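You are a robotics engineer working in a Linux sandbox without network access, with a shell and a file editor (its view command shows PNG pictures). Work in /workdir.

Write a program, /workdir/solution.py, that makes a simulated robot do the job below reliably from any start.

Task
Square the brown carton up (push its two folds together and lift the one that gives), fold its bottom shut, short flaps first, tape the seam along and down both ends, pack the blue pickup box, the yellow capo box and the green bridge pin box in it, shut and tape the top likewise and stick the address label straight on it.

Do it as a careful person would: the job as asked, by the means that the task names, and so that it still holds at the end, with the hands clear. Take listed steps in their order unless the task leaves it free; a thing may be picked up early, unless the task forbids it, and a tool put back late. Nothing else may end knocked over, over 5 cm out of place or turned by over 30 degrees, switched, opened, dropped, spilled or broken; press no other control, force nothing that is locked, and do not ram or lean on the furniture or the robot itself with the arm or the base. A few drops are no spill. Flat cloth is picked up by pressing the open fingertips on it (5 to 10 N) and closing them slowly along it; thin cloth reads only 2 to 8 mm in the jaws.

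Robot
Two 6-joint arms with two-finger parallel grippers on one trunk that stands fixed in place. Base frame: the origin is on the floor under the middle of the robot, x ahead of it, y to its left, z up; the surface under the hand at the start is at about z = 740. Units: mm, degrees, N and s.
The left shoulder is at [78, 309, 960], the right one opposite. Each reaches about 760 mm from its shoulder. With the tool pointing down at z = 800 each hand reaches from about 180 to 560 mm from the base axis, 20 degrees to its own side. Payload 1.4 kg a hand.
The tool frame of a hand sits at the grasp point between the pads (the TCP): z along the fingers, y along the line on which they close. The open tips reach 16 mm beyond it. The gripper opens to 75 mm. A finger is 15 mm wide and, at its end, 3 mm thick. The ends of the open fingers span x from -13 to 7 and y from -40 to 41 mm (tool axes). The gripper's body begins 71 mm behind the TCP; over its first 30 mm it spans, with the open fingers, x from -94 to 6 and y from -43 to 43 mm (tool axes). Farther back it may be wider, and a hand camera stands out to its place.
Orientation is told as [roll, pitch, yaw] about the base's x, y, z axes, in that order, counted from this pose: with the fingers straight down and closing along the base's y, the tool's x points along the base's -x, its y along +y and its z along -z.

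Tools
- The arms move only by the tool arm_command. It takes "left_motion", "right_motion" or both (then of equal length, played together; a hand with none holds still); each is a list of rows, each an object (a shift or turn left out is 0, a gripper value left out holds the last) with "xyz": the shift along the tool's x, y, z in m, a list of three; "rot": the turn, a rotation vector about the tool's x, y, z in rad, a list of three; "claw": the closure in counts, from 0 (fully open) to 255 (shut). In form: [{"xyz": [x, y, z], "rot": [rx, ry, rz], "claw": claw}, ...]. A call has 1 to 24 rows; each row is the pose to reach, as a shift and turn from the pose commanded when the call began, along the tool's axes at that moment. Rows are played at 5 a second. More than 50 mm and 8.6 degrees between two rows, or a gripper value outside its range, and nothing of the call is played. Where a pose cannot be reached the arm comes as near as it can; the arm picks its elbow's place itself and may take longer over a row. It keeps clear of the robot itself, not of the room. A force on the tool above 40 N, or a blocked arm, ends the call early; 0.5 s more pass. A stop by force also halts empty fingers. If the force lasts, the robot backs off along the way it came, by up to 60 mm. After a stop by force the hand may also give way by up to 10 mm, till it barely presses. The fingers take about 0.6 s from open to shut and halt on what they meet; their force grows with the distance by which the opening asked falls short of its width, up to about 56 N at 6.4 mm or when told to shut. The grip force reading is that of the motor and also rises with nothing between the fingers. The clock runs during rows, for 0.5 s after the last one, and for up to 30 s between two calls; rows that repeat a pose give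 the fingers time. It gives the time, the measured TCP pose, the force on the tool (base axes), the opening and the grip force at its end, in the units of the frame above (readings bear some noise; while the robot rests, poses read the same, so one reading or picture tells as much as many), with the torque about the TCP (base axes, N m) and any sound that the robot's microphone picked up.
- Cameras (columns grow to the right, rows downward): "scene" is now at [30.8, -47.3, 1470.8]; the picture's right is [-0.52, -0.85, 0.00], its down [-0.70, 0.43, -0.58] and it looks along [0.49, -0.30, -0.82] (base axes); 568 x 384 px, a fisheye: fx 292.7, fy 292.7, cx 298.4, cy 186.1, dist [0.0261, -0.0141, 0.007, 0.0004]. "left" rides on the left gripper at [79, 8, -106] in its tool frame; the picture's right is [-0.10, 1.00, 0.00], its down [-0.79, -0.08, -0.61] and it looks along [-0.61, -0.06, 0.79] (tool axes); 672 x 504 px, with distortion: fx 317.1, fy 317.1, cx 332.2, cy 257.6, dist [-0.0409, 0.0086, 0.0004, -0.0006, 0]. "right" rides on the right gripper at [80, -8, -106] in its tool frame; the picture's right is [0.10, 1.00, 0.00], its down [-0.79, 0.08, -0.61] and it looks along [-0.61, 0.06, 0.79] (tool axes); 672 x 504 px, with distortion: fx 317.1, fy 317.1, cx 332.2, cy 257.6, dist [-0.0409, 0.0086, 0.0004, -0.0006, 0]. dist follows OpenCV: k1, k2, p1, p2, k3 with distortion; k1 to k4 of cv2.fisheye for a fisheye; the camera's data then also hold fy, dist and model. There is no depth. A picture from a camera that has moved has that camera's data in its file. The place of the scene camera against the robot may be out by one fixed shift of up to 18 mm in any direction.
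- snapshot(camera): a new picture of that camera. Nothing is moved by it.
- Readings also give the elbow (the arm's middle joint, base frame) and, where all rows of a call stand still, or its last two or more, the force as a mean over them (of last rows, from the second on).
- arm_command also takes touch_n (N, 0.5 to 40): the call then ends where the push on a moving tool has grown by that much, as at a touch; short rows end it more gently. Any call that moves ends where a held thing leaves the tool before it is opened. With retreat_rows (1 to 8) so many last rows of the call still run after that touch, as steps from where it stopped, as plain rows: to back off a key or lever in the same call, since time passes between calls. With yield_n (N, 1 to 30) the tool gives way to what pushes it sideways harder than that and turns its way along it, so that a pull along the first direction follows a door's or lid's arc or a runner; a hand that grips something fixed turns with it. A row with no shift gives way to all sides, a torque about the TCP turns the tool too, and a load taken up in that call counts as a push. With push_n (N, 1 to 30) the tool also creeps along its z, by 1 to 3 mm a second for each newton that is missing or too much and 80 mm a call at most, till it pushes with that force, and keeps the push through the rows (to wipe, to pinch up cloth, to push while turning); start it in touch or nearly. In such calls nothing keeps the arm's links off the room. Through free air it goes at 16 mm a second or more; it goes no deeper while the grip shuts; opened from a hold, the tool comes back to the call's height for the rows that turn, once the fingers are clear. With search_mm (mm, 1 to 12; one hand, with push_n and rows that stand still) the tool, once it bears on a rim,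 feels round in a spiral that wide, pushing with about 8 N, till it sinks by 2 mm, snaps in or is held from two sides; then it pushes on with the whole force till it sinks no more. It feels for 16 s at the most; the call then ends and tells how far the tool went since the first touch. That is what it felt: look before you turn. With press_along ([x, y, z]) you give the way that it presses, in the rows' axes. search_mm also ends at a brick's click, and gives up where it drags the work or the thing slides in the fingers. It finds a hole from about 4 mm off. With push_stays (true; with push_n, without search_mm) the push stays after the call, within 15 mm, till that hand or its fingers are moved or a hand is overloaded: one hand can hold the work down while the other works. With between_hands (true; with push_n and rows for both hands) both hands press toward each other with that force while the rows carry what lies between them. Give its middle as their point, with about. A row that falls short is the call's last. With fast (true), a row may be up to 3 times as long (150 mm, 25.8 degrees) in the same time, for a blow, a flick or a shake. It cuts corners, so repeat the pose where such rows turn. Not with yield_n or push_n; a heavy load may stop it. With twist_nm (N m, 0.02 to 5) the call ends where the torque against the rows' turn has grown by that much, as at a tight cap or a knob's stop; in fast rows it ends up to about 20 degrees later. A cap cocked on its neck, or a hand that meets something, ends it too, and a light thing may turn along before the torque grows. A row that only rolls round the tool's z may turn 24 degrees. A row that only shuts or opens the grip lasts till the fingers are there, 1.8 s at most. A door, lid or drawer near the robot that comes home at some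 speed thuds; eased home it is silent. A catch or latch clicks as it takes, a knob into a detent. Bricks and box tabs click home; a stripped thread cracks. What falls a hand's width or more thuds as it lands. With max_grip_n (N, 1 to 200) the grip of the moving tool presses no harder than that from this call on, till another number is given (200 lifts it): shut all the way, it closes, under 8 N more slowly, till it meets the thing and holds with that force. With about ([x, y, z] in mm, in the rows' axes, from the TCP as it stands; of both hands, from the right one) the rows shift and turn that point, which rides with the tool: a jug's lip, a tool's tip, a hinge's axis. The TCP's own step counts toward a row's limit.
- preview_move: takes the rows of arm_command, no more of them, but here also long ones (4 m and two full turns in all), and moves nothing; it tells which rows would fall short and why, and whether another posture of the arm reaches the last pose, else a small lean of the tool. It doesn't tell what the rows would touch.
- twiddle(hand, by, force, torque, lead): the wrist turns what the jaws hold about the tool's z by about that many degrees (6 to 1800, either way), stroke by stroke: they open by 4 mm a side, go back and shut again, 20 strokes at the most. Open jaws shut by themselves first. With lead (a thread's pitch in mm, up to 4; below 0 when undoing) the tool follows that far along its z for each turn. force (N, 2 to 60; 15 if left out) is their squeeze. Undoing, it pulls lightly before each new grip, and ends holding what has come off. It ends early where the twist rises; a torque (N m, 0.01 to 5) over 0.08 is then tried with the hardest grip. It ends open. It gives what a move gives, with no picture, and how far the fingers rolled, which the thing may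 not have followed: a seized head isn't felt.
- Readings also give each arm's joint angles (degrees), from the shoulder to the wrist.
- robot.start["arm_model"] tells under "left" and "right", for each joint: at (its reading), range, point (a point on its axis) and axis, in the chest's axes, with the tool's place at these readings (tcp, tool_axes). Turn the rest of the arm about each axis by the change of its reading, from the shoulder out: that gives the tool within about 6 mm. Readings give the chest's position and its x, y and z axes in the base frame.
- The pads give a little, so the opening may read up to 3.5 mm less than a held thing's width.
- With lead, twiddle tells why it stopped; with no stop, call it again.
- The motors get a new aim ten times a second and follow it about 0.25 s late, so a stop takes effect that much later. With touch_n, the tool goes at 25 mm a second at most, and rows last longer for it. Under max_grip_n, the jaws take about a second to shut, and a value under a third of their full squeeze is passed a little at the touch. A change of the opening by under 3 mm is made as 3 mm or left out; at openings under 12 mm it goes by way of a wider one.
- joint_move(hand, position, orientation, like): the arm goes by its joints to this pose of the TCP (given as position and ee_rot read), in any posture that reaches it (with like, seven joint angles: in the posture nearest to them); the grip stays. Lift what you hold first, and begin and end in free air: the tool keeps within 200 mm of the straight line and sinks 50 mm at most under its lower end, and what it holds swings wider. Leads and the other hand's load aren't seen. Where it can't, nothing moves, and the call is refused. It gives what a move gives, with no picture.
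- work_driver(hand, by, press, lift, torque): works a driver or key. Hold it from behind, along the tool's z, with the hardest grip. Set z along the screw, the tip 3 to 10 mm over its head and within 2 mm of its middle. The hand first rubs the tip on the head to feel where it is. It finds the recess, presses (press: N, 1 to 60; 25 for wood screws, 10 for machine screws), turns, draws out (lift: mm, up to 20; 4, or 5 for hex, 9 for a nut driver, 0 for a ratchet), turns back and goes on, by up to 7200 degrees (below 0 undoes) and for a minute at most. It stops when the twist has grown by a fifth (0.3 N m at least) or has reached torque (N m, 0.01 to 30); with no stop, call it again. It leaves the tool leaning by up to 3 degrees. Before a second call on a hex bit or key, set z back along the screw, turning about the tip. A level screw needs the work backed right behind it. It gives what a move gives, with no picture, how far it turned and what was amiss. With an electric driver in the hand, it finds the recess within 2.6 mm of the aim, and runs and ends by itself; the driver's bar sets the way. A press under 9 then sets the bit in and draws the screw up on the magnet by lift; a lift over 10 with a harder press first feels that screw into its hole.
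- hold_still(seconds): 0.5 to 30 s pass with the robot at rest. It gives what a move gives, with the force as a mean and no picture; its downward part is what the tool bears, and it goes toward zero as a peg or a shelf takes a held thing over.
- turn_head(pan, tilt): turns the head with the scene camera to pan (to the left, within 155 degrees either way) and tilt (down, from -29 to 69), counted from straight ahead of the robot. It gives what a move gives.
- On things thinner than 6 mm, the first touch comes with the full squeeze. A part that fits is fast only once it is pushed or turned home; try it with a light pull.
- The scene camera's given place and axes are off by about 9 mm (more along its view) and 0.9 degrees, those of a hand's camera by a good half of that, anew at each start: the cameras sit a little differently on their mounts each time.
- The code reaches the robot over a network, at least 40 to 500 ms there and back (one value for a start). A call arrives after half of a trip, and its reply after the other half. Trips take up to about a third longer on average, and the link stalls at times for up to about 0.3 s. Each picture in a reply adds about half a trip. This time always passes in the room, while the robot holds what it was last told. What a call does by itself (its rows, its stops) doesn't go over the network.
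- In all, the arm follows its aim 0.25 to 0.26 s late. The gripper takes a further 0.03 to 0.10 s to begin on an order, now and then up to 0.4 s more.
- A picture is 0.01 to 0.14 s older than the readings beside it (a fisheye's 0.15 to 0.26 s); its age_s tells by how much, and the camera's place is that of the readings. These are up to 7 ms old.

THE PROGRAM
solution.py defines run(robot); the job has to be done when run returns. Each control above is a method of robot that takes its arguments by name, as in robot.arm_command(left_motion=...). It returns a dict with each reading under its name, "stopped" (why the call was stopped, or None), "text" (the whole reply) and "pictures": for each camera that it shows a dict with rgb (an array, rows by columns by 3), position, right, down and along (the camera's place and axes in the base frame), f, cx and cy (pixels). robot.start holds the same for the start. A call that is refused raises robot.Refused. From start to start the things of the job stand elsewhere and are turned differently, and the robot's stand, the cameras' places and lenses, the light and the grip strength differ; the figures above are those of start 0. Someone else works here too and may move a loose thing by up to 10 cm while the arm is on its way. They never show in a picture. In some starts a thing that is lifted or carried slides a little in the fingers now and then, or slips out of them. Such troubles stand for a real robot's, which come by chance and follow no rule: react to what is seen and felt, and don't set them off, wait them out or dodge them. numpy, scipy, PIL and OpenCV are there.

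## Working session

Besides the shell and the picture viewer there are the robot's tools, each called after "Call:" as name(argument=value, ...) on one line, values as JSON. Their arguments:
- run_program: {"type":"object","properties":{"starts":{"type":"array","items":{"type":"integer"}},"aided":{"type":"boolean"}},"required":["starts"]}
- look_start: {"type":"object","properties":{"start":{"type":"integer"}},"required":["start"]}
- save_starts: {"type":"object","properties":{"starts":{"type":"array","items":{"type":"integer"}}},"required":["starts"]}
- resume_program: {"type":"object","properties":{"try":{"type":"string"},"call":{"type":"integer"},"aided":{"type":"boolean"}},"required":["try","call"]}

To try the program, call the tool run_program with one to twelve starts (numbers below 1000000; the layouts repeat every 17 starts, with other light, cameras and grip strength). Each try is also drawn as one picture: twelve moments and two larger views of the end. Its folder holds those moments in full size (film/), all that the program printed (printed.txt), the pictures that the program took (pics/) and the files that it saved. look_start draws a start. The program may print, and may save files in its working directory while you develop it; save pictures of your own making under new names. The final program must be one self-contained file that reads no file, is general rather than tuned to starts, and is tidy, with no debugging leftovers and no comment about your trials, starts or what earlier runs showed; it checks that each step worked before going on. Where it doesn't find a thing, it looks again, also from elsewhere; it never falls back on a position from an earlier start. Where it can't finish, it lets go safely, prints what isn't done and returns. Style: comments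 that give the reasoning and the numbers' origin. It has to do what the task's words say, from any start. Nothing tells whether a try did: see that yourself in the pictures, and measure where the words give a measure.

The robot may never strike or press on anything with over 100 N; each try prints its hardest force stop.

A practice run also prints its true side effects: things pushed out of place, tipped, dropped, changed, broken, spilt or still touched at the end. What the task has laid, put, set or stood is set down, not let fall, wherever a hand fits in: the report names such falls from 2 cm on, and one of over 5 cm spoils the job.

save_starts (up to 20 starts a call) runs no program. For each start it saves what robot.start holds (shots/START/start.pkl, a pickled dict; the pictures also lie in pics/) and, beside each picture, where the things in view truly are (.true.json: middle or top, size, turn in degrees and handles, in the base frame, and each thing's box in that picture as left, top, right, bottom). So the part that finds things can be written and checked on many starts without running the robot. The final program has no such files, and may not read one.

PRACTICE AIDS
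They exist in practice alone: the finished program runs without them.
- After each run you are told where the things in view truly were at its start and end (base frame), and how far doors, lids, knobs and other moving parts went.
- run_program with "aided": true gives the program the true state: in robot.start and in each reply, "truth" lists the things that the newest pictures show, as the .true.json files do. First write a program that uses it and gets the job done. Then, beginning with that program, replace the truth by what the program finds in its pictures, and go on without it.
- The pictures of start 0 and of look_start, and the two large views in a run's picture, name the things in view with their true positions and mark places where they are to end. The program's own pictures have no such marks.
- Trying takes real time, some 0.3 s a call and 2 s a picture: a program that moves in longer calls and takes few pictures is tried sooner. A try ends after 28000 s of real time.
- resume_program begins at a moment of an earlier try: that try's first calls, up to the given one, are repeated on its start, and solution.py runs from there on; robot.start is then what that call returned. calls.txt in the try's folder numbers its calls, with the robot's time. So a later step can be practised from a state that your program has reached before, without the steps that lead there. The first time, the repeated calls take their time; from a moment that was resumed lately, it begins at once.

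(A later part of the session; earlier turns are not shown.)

Call:
run_program(starts=[92,95,109,112,82,84,85,89], aided=true)

```text
start 92: the program ran to its end; ended at 2149 s after 1186 calls; force stops 0; side effects: none; picture: runs/112_start92/film.png
truly, at the start (base frame, mm): brown carton middle [533.0, -175.0, 742.0], turned -90.0 degrees; blue pickup box middle [392.0, 131.0, 758.0], turned -91.0 degrees; brown carton inside top [488.0, -175.0, 818.0], turned -90.0 degrees; yellow capo box middle [533.0, 129.0, 754.0], turned 176.0 degrees; green bridge pin box middle [631.0, 43.0, 753.0], turned 80.0 degrees; address label middle [728.0, 50.0, 815.0], turned -90.0 degrees; brown carton front bottom flap middle [444.0, -175.0, 742.0], turned to 0.0 degrees (shut 90.0, open 0.0); brown carton left bottom flap middle [448.0, -140.0, 748.0], turned to 0.0 degrees (shut 90.0, open 0.0); brown carton back bottom flap middle [444.0, -325.0, 751.0], turned to 0.0 degrees (shut 90.0, open 0.0); knurled brass nut middle [406.0, 350.0, 756.0], turned -90.0 degrees; brown carton left wall middle [533.0, -140.0, 748.0], turned to 2.0 degrees (shut 90.0, open 0.0); brown carton back wall middle [533.0, -325.0, 751.0], turned to 178.0 degrees (shut 90.0, open 0.0); knurled brass nut middle [406.0, 300.0, 756.0], turned -90.0 degrees; nut rail middle [406.0, 300.0, 747.0], turned -90.0 degrees; chrome dome knob middle [460.0, 360.0, 749.0], turned -90.0 degrees; knurled brass nut middle [406.0, 250.0, 756.0], turned -90.0 degrees
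truly, at the end (base frame, mm): brown carton middle [547.0, -128.0, 792.0], turned -54.0 degrees; address label middle [489.0, -176.0, 845.0], turned -146.0 degrees; brown carton back top flap middle [457.0, -200.0, 843.0], turned to 90.1 degrees (shut 90.0, open 0.0); brown carton back wall middle [426.0, -222.0, 792.0], turned to 92.5 degrees (shut 90.0, open 0.0); brown carton right top flap middle [528.0, -236.0, 837.0], turned to 93.0 degrees (shut 90.0, open 0.0); brown carton left top flap middle [445.0, -114.0, 837.0], turned to 92.8 degrees (shut 90.0, open 0.0); knurled brass nut middle [406.0, 250.0, 756.0], turned -90.0 degrees; brown carton front top flap middle [516.0, -150.0, 843.0], turned to 90.2 degrees (shut 90.0, open 0.0); brown carton right wall middle [552.0, -266.0, 792.0], turned to 87.5 degrees (shut 90.0, open 0.0); brown carton back bottom flap middle [457.0, -200.0, 742.0], turned to 90.0 degrees (shut 90.0, open 0.0); knurled brass nut middle [406.0, 300.0, 756.0], turned -90.0 degrees; brown carton left wall middle [421.0, -84.0, 792.0], turned to 87.5 degrees (shut 90.0, open 0.0); chrome dome knob middle [460.0, 240.0, 749.0], turned -90.0 degrees; nut rail middle [406.0, 300.0, 747.0], turned -90.0 degrees; knurled brass nut middle [406.0, 350.0, 756.0], turned -90.0 degrees; chrome dome knob middle [460.0, 300.0, 749.0], turned -90.0 degrees
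truly, parts that move: brown carton front bottom flap turns from 90 (shut) to 0 (open) degrees: 0 at the start, -3.8 to 90.4 on the way, 89.8 at the end; brown carton left bottom flap turns from 90 (shut) to 0 (open) degrees: 0 at the start, 0 to 167.3 on the way, 89.7 at the end; brown carton back bottom flap turns from 90 (shut) to 0 (open) degrees: 0 at the start, -14.5 to 90.3 on the way, 90 at the end; brown carton left wall turns from 90 (shut) to 0 (open) degrees: 2 at the start, 2 to 135 on the way, 87.5 at the end; brown carton back wall turns from 90 (shut) to 0 (open) degrees: 178 at the start, 45 to 178 on the way, 92.5 at the end; brown carton left top flap turns from 90 (shut) to 0 (open) degrees: 0 at the start, 0 to 164.6 on the way, 92.8 at the end; brown carton front top flap turns from 90 (shut) to 0 (open) degrees: 0 at the start, -11.1 to 90.4 on the way, 90.2 at the end; brown carton right bottom flap turns from 90 (shut) to 0 (open) degrees: -0 at the start, -0 to 165.3 on the way, 89.7 at the end
no way to move the carton; letting go and looking again
no way to move the carton; letting go and looking again
no way to turn the carton; letting go and looking again
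no way to turn the carton; letting go and looking again
END None

start 95: the program ran to its end; ended at 1774 s after 1065 calls; force stops 0; side effects: none; picture: runs/112_start95/film.png
truly, at the start (base frame, mm): brown carton middle [533.0, -158.0, 742.0], turned -113.0 degrees; blue pickup box middle [406.0, 75.0, 758.0], turned -62.0 degrees; brown carton inside top [492.0, -140.0, 818.0], turned -113.0 degrees; yellow capo box middle [536.0, 53.0, 754.0], turned 124.0 degrees; green bridge pin box middle [639.0, 43.0, 753.0], turned 71.0 degrees; address label middle [728.0, 29.0, 815.0], turned -95.0 degrees; brown carton back bottom flap middle [393.0, -261.0, 751.0], turned to 0.0 degrees (shut 90.0, open 0.0); brown carton front bottom flap middle [451.0, -123.0, 742.0], turned to 0.0 degrees (shut 90.0, open 0.0); brown carton left bottom flap middle [469.0, -92.0, 748.0], turned to 0.0 degrees (shut 90.0, open 0.0); brown carton back wall middle [475.0, -296.0, 751.0], turned to 178.0 degrees (shut 90.0, open 0.0); brown carton left wall middle [547.0, -125.0, 748.0], turned to 2.0 degrees (shut 90.0, open 0.0); knurled brass nut middle [406.0, 300.0, 756.0], turned -90.0 degrees; brown carton back top flap middle [557.0, -330.0, 751.0], turned to 0.0 degrees (shut 90.0, open 0.0); chrome dome knob middle [460.0, 310.0, 749.0], turned -90.0 degrees; knurled brass nut middle [406.0, 250.0, 756.0], turned -90.0 degrees; nut rail middle [406.0, 250.0, 747.0], turned -90.0 degrees
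truly, at the end (base frame, mm): brown carton middle [537.0, -137.0, 792.0], turned -53.0 degrees; address label middle [478.0, -182.0, 845.0], turned -143.0 degrees; brown carton back top flap middle [442.0, -202.0, 843.0], turned to 90.1 degrees (shut 90.0, open 0.0); brown carton back wall middle [411.0, -224.0, 792.0], turned to 88.2 degrees (shut 90.0, open 0.0); brown carton right top flap middle [519.0, -239.0, 839.0], turned to 90.0 degrees (shut 90.0, open 0.0); brown carton left top flap middle [429.0, -122.0, 838.0], turned to 91.5 degrees (shut 90.0, open 0.0); knurled brass nut middle [406.0, 200.0, 756.0], turned -90.0 degrees; brown carton front top flap middle [507.0, -160.0, 843.0], turned to 90.3 degrees (shut 90.0, open 0.0); knurled brass nut middle [406.0, 250.0, 756.0], turned -90.0 degrees; brown carton right wall middle [541.0, -270.0, 792.0], turned to 91.8 degrees (shut 90.0, open 0.0); brown carton back bottom flap middle [442.0, -202.0, 742.0], turned to 90.0 degrees (shut 90.0, open 0.0); nut rail middle [406.0, 250.0, 747.0], turned -90.0 degrees; chrome dome knob middle [460.0, 190.0, 749.0], turned -90.0 degrees; brown carton left wall middle [407.0, -91.0, 792.0], turned to 91.8 degrees (shut 90.0, open 0.0); knurled brass nut middle [406.0, 300.0, 756.0], turned -90.0 degrees; chrome dome knob middle [460.0, 250.0, 749.0], turned -90.0 degrees
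truly, parts that move: brown carton back bottom flap turns from 90 (shut) to 0 (open) degrees: 0 at the start, -13.8 to 90.4 on the way, 90 at the end; brown carton front bottom flap turns from 90 (shut) to 0 (open) degrees: 0 at the start, -2.2 to 90.4 on the way, 90 at the end; brown carton left bottom flap turns from 90 (shut) to 0 (open) degrees: 0 at the start, 0 to 166.4 on the way, 89.7 at the end; brown carton back wall turns from 90 (shut) to 0 (open) degrees: 178 at the start, 45 to 178 on the way, 88.2 at the end; brown carton left wall turns from 90 (shut) to 0 (open) degrees: 2 at the start, 2 to 135 on the way, 91.8 at the end; brown carton back top flap turns from 90 (shut) to 0 (open) degrees: 0 at the start, 0 to 90.4 on the way, 90.1 at the end; brown carton right bottom flap turns from 90 (shut) to 0 (open) degrees: -0 at the start, -0 to 168.1 on the way, 89.7 at the end; brown carton right wall turns from 90 (shut) to 0 (open) degrees: 2 at the start, 2 to 135 on the way, 91.8 at the end
stopped in row 21 (left hand): the arm was blocked; the commanded pose is now the measured one; letting go and looking again
stopped in row 1 (left hand): the arm was blocked (hand on something outside); the commanded pose is now the measured one; letting go and looking again
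END None

start 109: the program ran to its end; ended at 1859 s after 1011 calls; force stops 0; side effects: none; picture: runs/112_start109/film.png
truly, at the start (base frame, mm): brown carton middle [533.0, -175.0, 742.0], turned -90.0 degrees; blue pickup box middle [392.0, 131.0, 758.0], turned -91.0 degrees; brown carton inside top [488.0, -175.0, 818.0], turned -90.0 degrees; yellow capo box middle [533.0, 129.0, 754.0], turned 176.0 degrees; green bridge pin box middle [631.0, 43.0, 753.0], turned 80.0 degrees; address label middle [728.0, 50.0, 815.0], turned -90.0 degrees; knurled brass nut middle [406.0, 350.0, 756.0], turned -90.0 degrees; knurled brass nut middle [406.0, 300.0, 756.0], turned -90.0 degrees; nut rail middle [406.0, 300.0, 747.0], turned -90.0 degrees; chrome dome knob middle [460.0, 360.0, 749.0], turned -90.0 degrees; brown carton left bottom flap middle [448.0, -140.0, 748.0], turned to 0.0 degrees (shut 90.0, open 0.0); knurled brass nut middle [406.0, 250.0, 756.0], turned -90.0 degrees; brown carton front bottom flap middle [444.0, -175.0, 742.0], turned to 0.0 degrees (shut 90.0, open 0.0); chrome dome knob middle [460.0, 300.0, 749.0], turned -90.0 degrees; new potentiometer middle [513.0, 367.0, 758.0], turned -90.0 degrees; brown carton back bottom flap middle [444.0, -325.0, 751.0], turned to 0.0 degrees (shut 90.0, open 0.0)
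truly, at the end (base frame, mm): brown carton middle [541.0, -138.0, 792.0], turned -55.0 degrees; address label middle [483.0, -185.0, 845.0], turned -145.0 degrees; brown carton back top flap middle [450.0, -209.0, 843.0], turned to 90.1 degrees (shut 90.0, open 0.0); brown carton back wall middle [419.0, -231.0, 792.0], turned to 92.5 degrees (shut 90.0, open 0.0); brown carton right top flap middle [521.0, -246.0, 839.0], turned to 89.8 degrees (shut 90.0, open 0.0); brown carton left top flap middle [439.0, -123.0, 838.0], turned to 92.1 degrees (shut 90.0, open 0.0); knurled brass nut middle [406.0, 250.0, 756.0], turned -90.0 degrees; brown carton front top flap middle [510.0, -160.0, 843.0], turned to 90.1 degrees (shut 90.0, open 0.0); brown carton right wall middle [544.0, -276.0, 792.0], turned to 87.5 degrees (shut 90.0, open 0.0); brown carton left wall middle [416.0, -93.0, 792.0], turned to 87.5 degrees (shut 90.0, open 0.0); brown carton back bottom flap middle [450.0, -209.0, 742.0], turned to 90.0 degrees (shut 90.0, open 0.0); knurled brass nut middle [406.0, 300.0, 756.0], turned -90.0 degrees; chrome dome knob middle [460.0, 240.0, 749.0], turned -90.0 degrees; nut rail middle [406.0, 300.0, 747.0], turned -90.0 degrees; knurled brass nut middle [406.0, 350.0, 756.0], turned -90.0 degrees; chrome dome knob middle [460.0, 300.0, 749.0], turned -90.0 degrees
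truly, parts that move: brown carton left bottom flap turns from 90 (shut) to 0 (open) degrees: 0 at the start, 0 to 166.8 on the way, 89.7 at the end; brown carton front bottom flap turns from 90 (shut) to 0 (open) degrees: 0 at the start, -2.5 to 90.4 on the way, 89.9 at the end; brown carton back bottom flap turns from 90 (shut) to 0 (open) degrees: 0 at the start, -14.3 to 90.3 on the way, 90 at the end; brown carton left wall turns from 90 (shut) to 0 (open) degrees: 2 at the start, 2 to 135 on the way, 87.5 at the end; brown carton left top flap turns from 90 (shut) to 0 (open) degrees: 0 at the start, -2.7 to 168.2 on the way, 92.1 at the end; brown carton front top flap turns from 90 (shut) to 0 (open) degrees: 0 at the start, -12.3 to 90.3 on the way, 90.1 at the end; brown carton back wall turns from 90 (shut) to 0 (open) degrees: 178 at the start, 45 to 178 on the way, 92.5 at the end; brown carton right bottom flap turns from 90 (shut) to 0 (open) degrees: -0 at the start, -0 to 164.9 on the way, 89.7 at the end
END None

start 112: the program ran to its end; ended at 346 s after 182 calls; force stops 0; side effects: none; picture: runs/112_start112/film.png
truly, at the start (base frame, mm): brown carton middle [533.0, -158.0, 742.0], turned -113.0 degrees; blue pickup box middle [406.0, 75.0, 758.0], turned -62.0 degrees; brown carton inside top [492.0, -140.0, 818.0], turned -113.0 degrees; yellow capo box middle [536.0, 53.0, 754.0], turned 124.0 degrees; green bridge pin box middle [639.0, 43.0, 753.0], turned 71.0 degrees; address label middle [728.0, 29.0, 815.0], turned -95.0 degrees; knurled brass nut middle [406.0, 300.0, 756.0], turned -90.0 degrees; brown carton back bottom flap middle [393.0, -261.0, 751.0], turned to 0.0 degrees (shut 90.0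, open 0.0); brown carton front bottom flap middle [451.0, -123.0, 742.0], turned to 0.0 degrees (shut 90.0, open 0.0); brown carton left bottom flap middle [469.0, -92.0, 748.0], turned to 0.0 degrees (shut 90.0, open 0.0); chrome dome knob middle [460.0, 310.0, 749.0], turned -90.0 degrees; knurled brass nut middle [406.0, 250.0, 756.0], turned -90.0 degrees; nut rail middle [406.0, 250.0, 747.0], turned -90.0 degrees; brown carton back wall middle [475.0, -296.0, 751.0], turned to 178.0 degrees (shut 90.0, open 0.0); chrome dome knob middle [460.0, 250.0, 749.0], turned -90.0 degrees; new potentiometer middle [513.0, 317.0, 758.0], turned -90.0 degrees
truly, at the end (base frame, mm): brown carton middle [533.0, -158.0, 742.0], turned -113.0 degrees; blue pickup box middle [406.0, 75.0, 758.0], turned -62.0 degrees; brown carton inside top [492.0, -140.0, 818.0], turned -113.0 degrees; yellow capo box middle [536.0, 53.0, 754.0], turned 124.0 degrees; green bridge pin box middle [639.0, 43.0, 753.0], turned 71.0 degrees; address label middle [728.0, 29.0, 815.0], turned -95.0 degrees; brown carton right bottom flap middle [383.0, -295.0, 744.0], turned to -0.0 degrees (shut 90.0, open 0.0); brown carton back bottom flap middle [393.0, -261.0, 751.0], turned to 0.0 degrees (shut 90.0, open 0.0); knurled brass nut middle [406.0, 200.0, 756.0], turned -90.0 degrees; brown carton back wall middle [475.0, -296.0, 751.0], turned to 178.0 degrees (shut 90.0, open 0.0); knurled brass nut middle [406.0, 250.0, 756.0], turned -90.0 degrees; nut rail middle [406.0, 250.0, 747.0], turned -90.0 degrees; chrome dome knob middle [460.0, 190.0, 749.0], turned -90.0 degrees; knurled brass nut middle [406.0, 300.0, 756.0], turned -90.0 degrees; chrome dome knob middle [460.0, 250.0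, 749.0], turned -90.0 degrees; brown carton back top flap middle [557.0, -330.0, 751.0], turned to 0.0 degrees (shut 90.0, open 0.0)
truly, parts that move: brown carton back bottom flap turns from 90 (shut) to 0 (open) degrees: 0 at the start, 0 to 0 on the way, 0 at the end; brown carton front bottom flap turns from 90 (shut) to 0 (open) degrees: 0 at the start, 0 to 0 on the way, 0 at the end; brown carton left bottom flap turns from 90 (shut) to 0 (open) degrees: 0 at the start, 0 to 0 on the way, 0 at the end; brown carton back wall turns from 90 (shut) to 0 (open) degrees: 178 at the start, 178 to 178 on the way, 178 at the end; brown carton left wall turns from 90 (shut) to 0 (open) degrees: 2 at the start, 2 to 2 on the way, 2 at the end; brown carton right bottom flap turns from 90 (shut) to 0 (open) degrees: -0 at the start, -0 to -0 on the way, -0 at the end; brown carton back top flap turns from 90 (shut) to 0 (open) degrees: 0 at the start, 0 to 0 on the way, 0 at the end; brown carton right wall turns from 90 (shut) to 0 (open) degrees: 2 at the start, 2 to 2 on the way, 2 at the end
END move the gun for the bottom

start 82: the program ran to its end; ended at 1893 s after 1113 calls; force stops 0; side effects: none; picture: runs/112_start82/film.png
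truly, at the start (base frame, mm): blue pickup box middle [295.0, 3.0, 758.0], turned -89.0 degrees; brown carton inside top [316.0, -184.0, 818.0], turned -90.0 degrees; yellow capo box middle [406.0, 24.0, 754.0], turned 98.0 degrees; green bridge pin box middle [549.0, 9.0, 753.0], turned 3.0 degrees; address label middle [658.0, 91.0, 815.0], turned -104.0 degrees; knurled brass nut middle [306.0, 350.0, 756.0], turned -90.0 degrees; chrome dome knob middle [360.0, 360.0, 749.0], turned -90.0 degrees; brown carton back bottom flap middle [272.0, -334.0, 751.0], turned to 0.0 degrees (shut 90.0, open 0.0); brown carton front bottom flap middle [272.0, -184.0, 742.0], turned to 0.0 degrees (shut 90.0, open 0.0); knurled brass nut middle [306.0, 300.0, 756.0], turned -90.0 degrees; brown carton back wall middle [361.0, -334.0, 751.0], turned to 178.0 degrees (shut 90.0, open 0.0); brown carton left bottom flap middle [276.0, -149.0, 748.0], turned to 0.0 degrees (shut 90.0, open 0.0); nut rail middle [306.0, 300.0, 747.0], turned -90.0 degrees; brown carton left wall middle [360.0, -149.0, 748.0], turned to 2.0 degrees (shut 90.0, open 0.0); new potentiometer middle [413.0, 367.0, 758.0], turned -90.0 degrees; chrome dome knob middle [360.0, 300.0, 749.0], turned -90.0 degrees
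truly, at the end (base frame, mm): brown carton middle [492.0, -181.0, 792.0], turned -58.0 degrees; address label middle [431.0, -222.0, 845.0], turned -147.0 degrees; brown carton back top flap middle [397.0, -248.0, 843.0], turned to 90.1 degrees (shut 90.0, open 0.0); brown carton back wall middle [365.0, -268.0, 792.0], turned to 92.6 degrees (shut 90.0, open 0.0); brown carton right top flap middle [466.0, -288.0, 839.0], turned to 90.4 degrees (shut 90.0, open 0.0); brown carton left top flap middle [391.0, -162.0, 838.0], turned to 92.1 degrees (shut 90.0, open 0.0); brown carton front top flap middle [459.0, -202.0, 843.0], turned to 90.2 degrees (shut 90.0, open 0.0); brown carton right wall middle [488.0, -320.0, 792.0], turned to 87.4 degrees (shut 90.0, open 0.0); brown carton back bottom flap middle [398.0, -248.0, 742.0], turned to 90.0 degrees (shut 90.0, open 0.0); knurled brass nut middle [306.0, 250.0, 756.0], turned -90.0 degrees; brown carton left wall middle [369.0, -130.0, 792.0], turned to 87.4 degrees (shut 90.0, open 0.0); chrome dome knob middle [360.0, 240.0, 749.0], turned -90.0 degrees; knurled brass nut middle [306.0, 300.0, 756.0], turned -90.0 degrees; new potentiometer middle [413.0, 231.0, 758.0], turned -90.0 degrees; nut rail middle [306.0, 300.0, 747.0], turned -90.0 degrees; chrome dome knob middle [360.0, 300.0, 749.0], turned -90.0 degrees
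truly, parts that move: brown carton back bottom flap turns from 90 (shut) to 0 (open) degrees: 0 at the start, -13.7 to 90.3 on the way, 90 at the end; brown carton front bottom flap turns from 90 (shut) to 0 (open) degrees: 0 at the start, -1.9 to 90.4 on the way, 89.9 at the end; brown carton back wall turns from 90 (shut) to 0 (open) degrees: 178 at the start, 45 to 178 on the way, 92.6 at the end; brown carton left bottom flap turns from 90 (shut) to 0 (open) degrees: 0 at the start, 0 to 162.2 on the way, 89.7 at the end; brown carton left wall turns from 90 (shut) to 0 (open) degrees: 2 at the start, 2 to 135 on the way, 87.4 at the end; brown carton left top flap turns from 90 (shut) to 0 (open) degrees: 0 at the start, -1.4 to 166.6 on the way, 92.1 at the end; brown carton front top flap turns from 90 (shut) to 0 (open) degrees: 0 at the start, -15.9 to 90.4 on the way, 90.2 at the end; brown carton back top flap turns from 90 (shut) to 0 (open) degrees: 0 at the start, -0.9 to 90.3 on the way, 90.1 at the end
the yellow capo box is not where it was; letting go and looking again
END None

start 84: the program ran to its end; ended at 1435 s after 642 calls; force stops 0; side effects: blue pickup box was let fall 3 cm into its place; picture: runs/112_start84/film.png
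truly, at the start (base frame, mm): brown carton middle [455.0, -85.0, 742.0], turned -79.0 degrees; blue pickup box middle [288.0, 241.0, 758.0], turned 101.0 degrees; brown carton inside top [411.0, -94.0, 818.0], turned -79.0 degrees; yellow capo box middle [369.0, 109.0, 754.0], turned 133.0 degrees; green bridge pin box middle [414.0, 230.0, 753.0], turned -61.0 degrees; address label middle [660.0, 143.0, 815.0], turned -98.0 degrees; brown carton left bottom flap middle [365.0, -67.0, 748.0], turned to 0.0 degrees (shut 90.0, open 0.0); brown carton front bottom flap middle [368.0, -102.0, 742.0], turned to 0.0 degrees (shut 90.0, open 0.0); brown carton back bottom flap middle [396.0, -249.0, 751.0], turned to 0.0 degrees (shut 90.0, open 0.0); brown carton left wall middle [448.0, -51.0, 748.0], turned to 2.0 degrees (shut 90.0, open 0.0); brown carton back wall middle [483.0, -232.0, 751.0], turned to 178.0 degrees (shut 90.0, open 0.0); brown carton left top flap middle [532.0, -35.0, 748.0], turned to 0.0 degrees (shut 90.0, open 0.0); brown carton front top flap middle [542.0, -68.0, 742.0], turned to 0.0 degrees (shut 90.0, open 0.0); knurled brass nut middle [306.0, 350.0, 756.0], turned -90.0 degrees; chrome dome knob middle [360.0, 340.0, 749.0], turned -90.0 degrees; brown carton back top flap middle [571.0, -215.0, 751.0], turned to 0.0 degrees (shut 90.0, open 0.0)
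truly, at the end (base frame, mm): brown carton middle [507.0, -207.0, 792.0], turned -81.0 degrees; blue pickup box middle [315.0, 154.0, 777.0], turned 137.0 degrees; yellow capo box middle [369.0, 109.0, 754.0], turned 135.0 degrees; green bridge pin box middle [414.0, 230.0, 753.0], turned -61.0 degrees; address label middle [660.0, 143.0, 815.0], turned -98.0 degrees; brown carton back top flap middle [357.0, -238.0, 881.0], turned to 0.9 degrees (shut 90.0, open 0.0); brown carton right top flap middle [450.0, -333.0, 877.0], turned to -0.0 degrees (shut 90.0, open 0.0); brown carton back wall middle [357.0, -238.0, 792.0], turned to 92.6 degrees (shut 90.0, open 0.0); brown carton right wall middle [450.0, -333.0, 792.0], turned to 87.4 degrees (shut 90.0, open 0.0); brown carton front top flap middle [509.0, -207.0, 881.0], turned to -2.7 degrees (shut 90.0, open 0.0); brown carton left top flap middle [414.0, -112.0, 877.0], turned to 0.0 degrees (shut 90.0, open 0.0); red tape gun middle [366.0, -510.0, 769.0], turned 17.0 degrees; brown carton right bottom flap middle [442.0, -296.0, 746.0], turned to 89.9 degrees (shut 90.0, open 0.0); brown carton left wall middle [414.0, -112.0, 792.0], turned to 87.4 degrees (shut 90.0, open 0.0); brown carton front bottom flap middle [470.0, -213.0, 742.0], turned to 90.2 degrees (shut 90.0, open 0.0); brown carton left bottom flap middle [422.0, -150.0, 746.0], turned to 89.9 degrees (shut 90.0, open 0.0)
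truly, parts that move: brown carton left bottom flap turns from 90 (shut) to 0 (open) degrees: 0 at the start, 0 to 168 on the way, 89.9 at the end; brown carton front bottom flap turns from 90 (shut) to 0 (open) degrees: 0 at the start, -2.5 to 90.3 on the way, 90.2 at the end; brown carton back bottom flap turns from 90 (shut) to 0 (open) degrees: 0 at the start, -16.3 to 90.3 on the way, 90.1 at the end; brown carton left wall turns from 90 (shut) to 0 (open) degrees: 2 at the start, 2 to 135 on the way, 87.4 at the end; brown carton back wall turns from 90 (shut) to 0 (open) degrees: 178 at the start, 45 to 178 on the way, 92.6 at the end; brown carton left top flap turns from 90 (shut) to 0 (open) degrees: 0 at the start, 0 to 0 on the way, 0 at the end; brown carton front top flap turns from 90 (shut) to 0 (open) degrees: 0 at the start, -14.5 to 4.5 on the way, -2.7 at the end; brown carton back top flap turns from 90 (shut) to 0 (open) degrees: 0 at the start, -1 to 2.9 on the way, 0.9 at the end
stopped in row 8 (left hand): the held thing left the tool; the commanded pose is now the measured one; letting go and looking again
the blue pickup box is not to be seen; letting go and looking again
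the blue pickup box is not to be seen; letting go and looking again
the blue pickup box is not to be seen; letting go and looking again
the blue pickup box is not to be seen; letting go and looking again
the blue pickup box is not to be seen; letting go and looking again
the blue pickup box is not to be seen; letting go and looking again
END pack the blue pickup box

start 85: the program ran to its end; ended at 1752 s after 942 calls; force stops 0; side effects: none; picture: runs/112_start85/film.png
truly, at the start (base frame, mm): brown carton middle [316.0, -141.0, 742.0], turned -73.0 degrees; blue pickup box middle [301.0, 97.0, 758.0], turned 33.0 degrees; brown carton inside top [274.0, -154.0, 818.0], turned -73.0 degrees; yellow capo box middle [437.0, 114.0, 754.0], turned 108.0 degrees; green bridge pin box middle [465.0, 1.0, 753.0], turned -164.0 degrees; address label middle [571.0, 99.0, 815.0], turned -75.0 degrees; knurled brass nut middle [256.0, 350.0, 756.0], turned -90.0 degrees; chrome dome knob middle [310.0, 360.0, 749.0], turned -90.0 degrees; brown carton left wall middle [306.0, -107.0, 748.0], turned to 2.0 degrees (shut 90.0, open 0.0); brown carton left bottom flap middle [225.0, -132.0, 748.0], turned to 0.0 degrees (shut 90.0, open 0.0); new potentiometer middle [363.0, 367.0, 758.0], turned -90.0 degrees; brown carton front bottom flap middle [232.0, -167.0, 742.0], turned to 0.0 degrees (shut 90.0, open 0.0); knurled brass nut middle [256.0, 300.0, 756.0], turned -90.0 degrees; brown carton left top flap middle [387.0, -82.0, 748.0], turned to 0.0 degrees (shut 90.0, open 0.0); chrome dome knob middle [310.0, 300.0, 749.0], turned -90.0 degrees; brown carton front top flap middle [401.0, -114.0, 742.0], turned to 0.0 degrees (shut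 90.0, open 0.0)
truly, at the end (base frame, mm): brown carton middle [479.0, -176.0, 792.0], turned -58.0 degrees; address label middle [417.0, -220.0, 845.0], turned -149.0 degrees; brown carton back top flap middle [384.0, -242.0, 843.0], turned to 90.0 degrees (shut 90.0, open 0.0); brown carton right top flap middle [453.0, -283.0, 839.0], turned to 89.8 degrees (shut 90.0, open 0.0); brown carton back wall middle [352.0, -262.0, 792.0], turned to 92.5 degrees (shut 90.0, open 0.0); brown carton left top flap middle [378.0, -156.0, 837.0], turned to 92.8 degrees (shut 90.0, open 0.0); brown carton front top flap middle [447.0, -196.0, 843.0], turned to 90.1 degrees (shut 90.0, open 0.0); brown carton right wall middle [474.0, -315.0, 792.0], turned to 87.5 degrees (shut 90.0, open 0.0); knurled brass nut middle [256.0, 250.0, 756.0], turned -90.0 degrees; brown carton left wall middle [357.0, -124.0, 792.0], turned to 87.5 degrees (shut 90.0, open 0.0); chrome dome knob middle [310.0, 240.0, 749.0], turned -90.0 degrees; new potentiometer middle [363.0, 231.0, 758.0], turned -90.0 degrees; knurled brass nut middle [256.0, 300.0, 756.0], turned -90.0 degrees; cream coil cover middle [422.0, 230.0, 749.0], turned -90.0 degrees; chrome dome knob middle [310.0, 300.0, 749.0], turned -90.0 degrees; nut rail middle [256.0, 300.0, 747.0], turned -90.0 degrees
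truly, parts that move: brown carton left wall turns from 90 (shut) to 0 (open) degrees: 2 at the start, 2 to 135 on the way, 87.5 at the end; brown carton left bottom flap turns from 90 (shut) to 0 (open) degrees: 0 at the start, 0 to 166.1 on the way, 89.7 at the end; brown carton front bottom flap turns from 90 (shut) to 0 (open) degrees: 0 at the start, -2.5 to 90.4 on the way, 89.9 at the end; brown carton left top flap turns from 90 (shut) to 0 (open) degrees: 0 at the start, -1.4 to 166.2 on the way, 92.8 at the end; brown carton front top flap turns from 90 (shut) to 0 (open) degrees: 0 at the start, -13.6 to 90.3 on the way, 90.1 at the end; brown carton back bottom flap turns from 90 (shut) to 0 (open) degrees: 0 at the start, -14.6 to 90.3 on the way, 90 at the end; brown carton back wall turns from 90 (shut) to 0 (open) degrees: 178 at the start, 45 to 178 on the way, 92.5 at the end; brown carton back top flap turns from 90 (shut) to 0 (open) degrees: 0 at the start, -0.3 to 90.4 on the way, 90 at the end
no way to move the green bridge pin box; letting go and looking again
END None

start 89: the program ran to its end; ended at 2034 s after 957 calls; force stops 0; side effects: none; picture: runs/112_start89/film.png
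truly, at the start (base frame, mm): brown carton middle [376.0, -22.0, 742.0], turned -88.0 degrees; blue pickup box middle [379.0, 268.0, 758.0], turned -40.0 degrees; brown carton inside top [332.0, -23.0, 818.0], turned -88.0 degrees; yellow capo box middle [353.0, 153.0, 754.0], turned -171.0 degrees; green bridge pin box middle [542.0, 133.0, 753.0], turned -126.0 degrees; address label middle [647.0, 233.0, 815.0], turned -104.0 degrees; brown carton front bottom flap middle [288.0, -24.0, 742.0], turned to 0.0 degrees (shut 90.0, open 0.0); brown carton left bottom flap middle [291.0, 11.0, 748.0], turned to 0.0 degrees (shut 90.0, open 0.0); brown carton back bottom flap middle [292.0, -174.0, 751.0], turned to 0.0 degrees (shut 90.0, open 0.0); brown carton left wall middle [375.0, 13.0, 748.0], turned to 2.0 degrees (shut 90.0, open 0.0); brown carton back wall middle [381.0, -172.0, 751.0], turned to 178.0 degrees (shut 90.0, open 0.0); brown carton left top flap middle [460.0, 16.0, 748.0], turned to 0.0 degrees (shut 90.0, open 0.0); brown carton front top flap middle [465.0, -19.0, 742.0], turned to 0.0 degrees (shut 90.0, open 0.0); brown carton back top flap middle [469.0, -169.0, 751.0], turned to 0.0 degrees (shut 90.0, open 0.0); knurled brass nut middle [306.0, 400.0, 756.0], turned -90.0 degrees; chrome dome knob middle [360.0, 390.0, 749.0], turned -90.0 degrees
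truly, at the end (base frame, mm): brown carton middle [496.0, -158.0, 792.0], turned -57.0 degrees; address label middle [434.0, -204.0, 846.0], turned -147.0 degrees; brown carton back top flap middle [402.0, -226.0, 843.0], turned to 90.1 degrees (shut 90.0, open 0.0); brown carton back wall middle [370.0, -247.0, 792.0], turned to 92.6 degrees (shut 90.0, open 0.0); brown carton right top flap middle [472.0, -265.0, 839.0], turned to 90.7 degrees (shut 90.0, open 0.0); brown carton left top flap middle [394.0, -139.0, 837.0], turned to 93.3 degrees (shut 90.0, open 0.0); brown carton front top flap middle [464.0, -178.0, 843.0], turned to 90.2 degrees (shut 90.0, open 0.0); brown carton right wall middle [494.0, -296.0, 792.0], turned to 87.4 degrees (shut 90.0, open 0.0); brown carton back bottom flap middle [402.0, -226.0, 742.0], turned to 90.0 degrees (shut 90.0, open 0.0); brown carton left wall middle [372.0, -108.0, 792.0], turned to 87.4 degrees (shut 90.0, open 0.0); bass side tuner middle [331.0, -600.0, 766.0], turned -90.0 degrees; treble side tuner middle [405.0, -600.0, 766.0], turned -90.0 degrees; bass side tuner middle [332.0, -655.0, 766.0], turned -90.0 degrees; treble side tuner middle [405.0, -655.0, 766.0], turned -90.0 degrees; red tape gun middle [569.0, -433.0, 769.0], turned -11.0 degrees; knurled brass nut middle [306.0, 400.0, 756.0], turned -90.0 degrees
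truly, parts that move: brown carton front bottom flap turns from 90 (shut) to 0 (open) degrees: 0 at the start, -1.2 to 90.4 on the way, 90 at the end; brown carton left bottom flap turns from 90 (shut) to 0 (open) degrees: 0 at the start, 0 to 165.6 on the way, 89.7 at the end; brown carton back bottom flap turns from 90 (shut) to 0 (open) degrees: 0 at the start, -15.1 to 90.3 on the way, 90 at the end; brown carton left wall turns from 90 (shut) to 0 (open) degrees: 2 at the start, 2 to 135 on the way, 87.4 at the end; brown carton back wall turns from 90 (shut) to 0 (open) degrees: 178 at the start, 45 to 178 on the way, 92.6 at the end; brown carton left top flap turns from 90 (shut) to 0 (open) degrees: 0 at the start, -0.2 to 166.3 on the way, 93.3 at the end; brown carton front top flap turns from 90 (shut) to 0 (open) degrees: 0 at the start, -10.4 to 90.4 on the way, 90.2 at the end; brown carton back top flap turns from 90 (shut) to 0 (open) degrees: 0 at the start, -0.7 to 90.3 on the way, 90.1 at the end
no way to fold a short flap; letting go and looking again
END None
```

```bash
cd /workdir; cut -c1-220 runs/112_start112/log.txt | grep -v "^route" | head -70
```

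```text
calib [0.13, 0.2, -0.12, -4.69, 1.21, -4.03, -13.18, -10.04, 4.62, 0.49, -2.51, 1.42, -0.29, -0.07, 0.11, 0.36, -0.01, 0.06, 2.99, 1.8, -2.49, 18.58, -0.71, 1.03, -0.27, -8.43, 6.11, 0.35, -0.3, 0.04, -7.28, 7.94, -0.04,
carton 0.96 [ 511.2 -232.5  749.9] 0
box blue pickup box (100, 52, 36) [413.   70.4 117.8   1.7] 0.89
box yellow capo box (95, 48, 28) [544.   47.2 124.5   1.7] 0.84
box green bridge pin box (70, 42, 26) [646.3  37.7  70.4   0.8] 0.91
gun [ 573.2 -557.7   16.2    4.9   -0.1   -0.2] 0.86
label [732.9  23.1 -95.2   2.8] 0.97
carton 0.96 [ 511.2 -232.5  748.2] 0
box blue pickup box [100.  52.  36.] [413.   70.4 117.8   0.1] 0.9
box yellow capo box [95. 48. 28.] [543.9  47.2 124.5   0.1] 0.84
box green bridge pin box [70. 42. 26.] [646.1  37.7  70.4  -0.7] 0.9
gun [ 572.8 -557.3   16.2    3.6   -0.1   -0.1] 0.86
label [732.4  23.1 -95.2   1.4] 0.97
leaflet [62.6 -3.3  0.4] 0.82
survey dz 1.7 front 348.0 border 100.0 leaflet [818 -313 875] gun [688 -587 772] label [732 23 816] ['blue pickup box', 'yellow capo box', 'green bridge pin box']
gauge [ 6.5 -5.4  0.8] -0.35 res [1.3 0.8 2.9]
carton 0.97 [ 509.7 -231.8  747.9] 0
box blue pickup box [100.  52.  36.] [411.5  69.8 118.1   0. ] 0.84
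box yellow capo box [95. 48. 28.] [542.1  48.  125.2   0.3] 0.84
box green bridge pin box [70. 42. 26.] [643.1  37.7  70.4   0.6] 0.86
gun [ 573.5 -559.3   16.3    0.9   -0.    -0. ] 0.84
label [732.3  23.6 -95.1   0.8] 0.96
   48 watch [510 -232 748] y-113 r0 sq3  | err [0 0 1] [0 0 1] sq1 
dry spot 0.09 [429 -230 865] y-87 r90 sq90 
dry spot 0.53 [477 -180 865] y-55 r90 sq90 
dry gun spot (array([-0.4,  1.6, -0. ]), np.float64(14.878748213696582)) 0.4
== 48 move the gun for the bottom #1 (150 s)
choose move the gun 1.0 [np.False_, -205, 0, -24, 0] 
gun [ 574.8 -558.9   15.7    3.6   -0.1   -0. ] 0.9
   51 gun  gun err [1 -2 4]
seize gun 21.8 52.8
carton 0.96 [ 509.5 -231.4  747.8] 0
box blue pickup box [100.  52.  36.] [411.   70.3 118.    0.2] 0.82
box yellow capo box [95. 48. 28.] [541.7  48.4 125.2   0.4] 0.82
box green bridge pin box [70. 42. 26.] [642.6  38.2  70.5   0.6] 0.84
gun [ 573.  -557.7   32.2    0.8   -0.    -0. ] 0.85
label [732.1  23.7 -95.1   1. ] 0.96
   64 watch [509 -231 748] y-113 r0 sq3  | err [0 1 1] [0 0 1] sq1 
dry spot 0.09 [429 -230 865] y-87 r90 sq90 
dry spot 0.53 [477 -180 865] y-55 r90 sq90 
dry gun spot (array([-5.7,  2.7, -0. ]), np.float64(-0.9898025699087896)) 0.32
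== 64 move the gun for the bottom #2 (168 s)
choose move the gun 0.99 [np.False_, -185, 180, 12, 0] 
gun [ 574.3 -559.6   31.6    1.8    0.     0. ] 0.81
   68 gun  gun err [2 -4 2]
seize gun 21.8 52.7
carton 0.96 [ 509.7 -231.1  747.9] 0
box blue pickup box [100.  52.  36.] [411.2  70.1 118.1   0.6] 0.85
box yellow capo box [95. 48. 28.] [541.8  48.1 125.    0.8] 0.8
box green bridge pin box [70. 42. 26.] [642.8  38.2  70.8   0.7] 0.87
gun [ 574.7 -559.8   32.3    1.2   -0.    -0. ] 0.85
label [732.   23.8 -95.1   1.3] 0.96
   84 watch [510 -231 748] y-113 r0 sq3  | err [0 1 1] [0 0 0] sq1 
dry spot 0.09 [429 -230 865] y-87 r90 sq90 
dry spot 0.53 [477 -180 865] y-55 r90 sq90 
dry gun spot (array([-7.4,  4.8, -0. ]), np.float64(-1.0562669078643125)) 0.33
== 84 move the gun for the bottom #3 (187 s)
choose move the gun 1.0 [np.False_, -185, 180, 24, 0] 
gun [ 574.3 -562.1   31.4    5.9    0.     0. ] 0.88
   88 gun  gun err [0 -3 6]
seize gun 21.8 53.1
carton 0.97 [ 509.8 -231.4  747.7] 0
box blue pickup box [100.  52.  36.] [411.6  70.4 117.9  -0.1] 0.84
box yellow capo box [95. 48. 28.] [542.   48.3 124.6   0.4] 0.81
box green bridge pin box [70. 42. 26.] [643.2  38.4  70.6  -0. ] 0.88
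gun [ 576.6 -561.4   31.9    0.9   -0.    -0. ] 0.86
label [732.1  23.7 -95.1   0.8] 0.96
   104 watch [510 -231 748] y-113 r0 sq3  | err [0 1 1] [0 0 1] sq1 
dry spot 0.09 [429 -230 865] y-87 r90 sq90 
dry spot 0.53 [477 -180 865] y-55 r90 sq90 
```

```bash
cd /workdir; cut -c1-220 runs/112_start84/log.txt | grep -v "^route" | awk '/pack the blue pickup box #1/{f=1} f' | head -70
```

```text
== 426 pack the blue pickup box #1 (654 s)
grasps [(0.0, 'left', (0, 0, 180)), (0.1, 'left', (-10, 0, 180))]
choose move the blue pickup box 1.0 [] 
dry left (0, 0, 180) [333.  -10.  778.5]
box blue pickup box [100.  52.  36.] [276.8 240.  100.5   0.8] 0.85
   429 blue pickup box  err [-2 -1 1]
seize blue pickup box 51.8 26.7
438 STOP stopped in row 8 (left hand): the held thing left the tool; the commanded pose is now the measured one
438 TROUBLE stopped in row 8 (left hand): the held thing left the tool; the commanded pose is now the measured one
pinned left [-3.3  0.3  2.1] [ 0.1 -0.2 -0.1]
pinned right [ 2.9 -1.5  3.4] [-0.3 -0.5 -0.2]
carton 0.95 [ 421.2 -223.2  793. ] 90
box blue pickup box (100, 52, 36) [314.4 159.2 145.4  -1.6] 0.51
box blue pickup box (100, 36, 52) [309.3 155.  144.5  -1.2] 0.58
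box blue pickup box (52, 36, 100) [280.  165.3 139.3   3.2] 0.37
box yellow capo box [95. 48. 28.] [360.2 107.8 134.8   1.1] 0.57
box yellow capo box (95, 48, 28) [360.3 107.8 134.8   1. ] 0.57
box yellow capo box (95, 28, 48) [357.2 110.6 136.3  -2. ] 0.35
box yellow capo box (48, 28, 95) [363.8 102.8  86.9   1. ] 0.31
box green bridge pin box [70. 42. 26.] [402.9 227.6 119.2  -0.8] 0.69
box green bridge pin box (70, 42, 26) [ 271.3 -654.4   88.9   -1. ] 0.46
box green bridge pin box (70, 26, 42) [ 442.9 -714.   126.6   -0.2] 0.55
box green bridge pin box (42, 26, 70) [ 434.9 -685.8   64.5   -1.7] 0.67
gun [ 385.  -491.2   17.     4.7    0.     0. ] 0.96
label [649.2 139.7 -98.4   1.1] 0.97
carton 0.92 [ 420.4 -224.   793.5] 90
box blue pickup box (100, 52, 36) [315.4 154.9 149.1  -0.9] 0.52
box blue pickup box (100, 36, 52) [311.1 157.3 149.2  -1.2] 0.54
box blue pickup box (52, 36, 100) [287.4 157.4 143.8   2.6] 0.36
box yellow capo box [95. 48. 28.] [360.4 107.3 134.9   0.1] 0.52
box yellow capo box (95, 48, 28) [360.3 107.3 134.8   0.2] 0.52
box yellow capo box (95, 28, 48) [378.   76.4 133.8  -3.9] 0.36
box yellow capo box (48, 28, 95) [361.1 105.4  46.9   2.3] 0.34
box green bridge pin box [70. 42. 26.] [403.  226.9 119.   -0.9] 0.73
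box green bridge pin box (70, 42, 26) [403.1 226.9 119.3  -0.8] 0.73
box green bridge pin box (70, 26, 42) [ 589.9 -611.    91.2    0.1] 0.51
box green bridge pin box (42, 26, 70) [ 559.5 -589.7  180.3   -0.2] 0.43
gun [ 384.7 -491.9   16.7    5.     0.     0. ] 0.95
label [649.3 139.7 -98.4   1. ] 0.97
carton 0.91 [ 420.3 -224.1  793.8] 90
box blue pickup box (100, 52, 36) [315.4 154.9 149.1  -0.9] 0.52
box blue pickup box (100, 36, 52) [311.1 157.3 149.2  -1.2] 0.54
box blue pickup box (52, 36, 100) [287.4 157.4 143.8   2.6] 0.36
box yellow capo box [95. 48. 28.] [360.4 107.3 134.9   0.1] 0.52
box yellow capo box (95, 48, 28) [360.3 107.3 134.8   0.2] 0.52
box yellow capo box (95, 28, 48) [378.   76.4 133.8  -3.9] 0.36
box yellow capo box (48, 28, 95) [361.1 105.4  46.9   2.3] 0.34
box green bridge pin box [70. 42. 26.] [403.4 227.  119.2  -0.9] 0.76
gun [ 385.4 -492.    16.8    4.8    0.     0. ] 0.94
label [648.9 139.2 -98.3   1.4] 0.97
   468 watch [420 -224 794] y-81 r90 sq87 FB90 FT-3 RB90 BB90 LB90 | err [1 0 1] [0 0 0] sq0 
== 468 pack the blue pickup box #2 (735 s)
recheck 0.89 [-1.1  0.6  0.1]
   471 close [419 -223 794] y-81 r90 sq88 FB90 RB90 BB90 LB90 | err [0 0 1] [0 0 0] sq1 
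box blue pickup box [100.  52.  36.] None 0.0
box blue pickup box (100, 52, 36) [311.4 157.3 148.6   0.1] 0.88
inside blue pickup box 0
   471 blue pickup box  
471 TROUBLE the blue pickup box is not to be seen
carton 0.92 [ 421.5 -223.   792.9] 90
box blue pickup box (100, 52, 36) [315.  160.5 150.4   0.5] 0.53
box blue pickup box (100, 36, 52) [308.9 156.9 152.9   0.8] 0.54
box blue pickup box (52, 36, 100) [285.  164.7 156.8   2.5] 0.38
box yellow capo box [95. 48. 28.] [360.1 108.1 134.9   1.3] 0.55
box yellow capo box (95, 48, 28) [360.5 107.9 134.8   0.8] 0.55
box yellow capo box (95, 28, 48) [357.4 111.  136.3  -2.9] 0.35
box yellow capo box (48, 28, 95) [360.1 106.5  45.8   3.1] 0.29
box green bridge pin box [70. 42. 26.] [403.3 227.2 118.6  -0.8] 0.69
box green bridge pin box (70, 42, 26) [ 270.6 -659.2   91.8   -0.4] 0.49
box green bridge pin box (70, 26, 42) [ 444.3 -712.9  127.9   -0.4] 0.47
```

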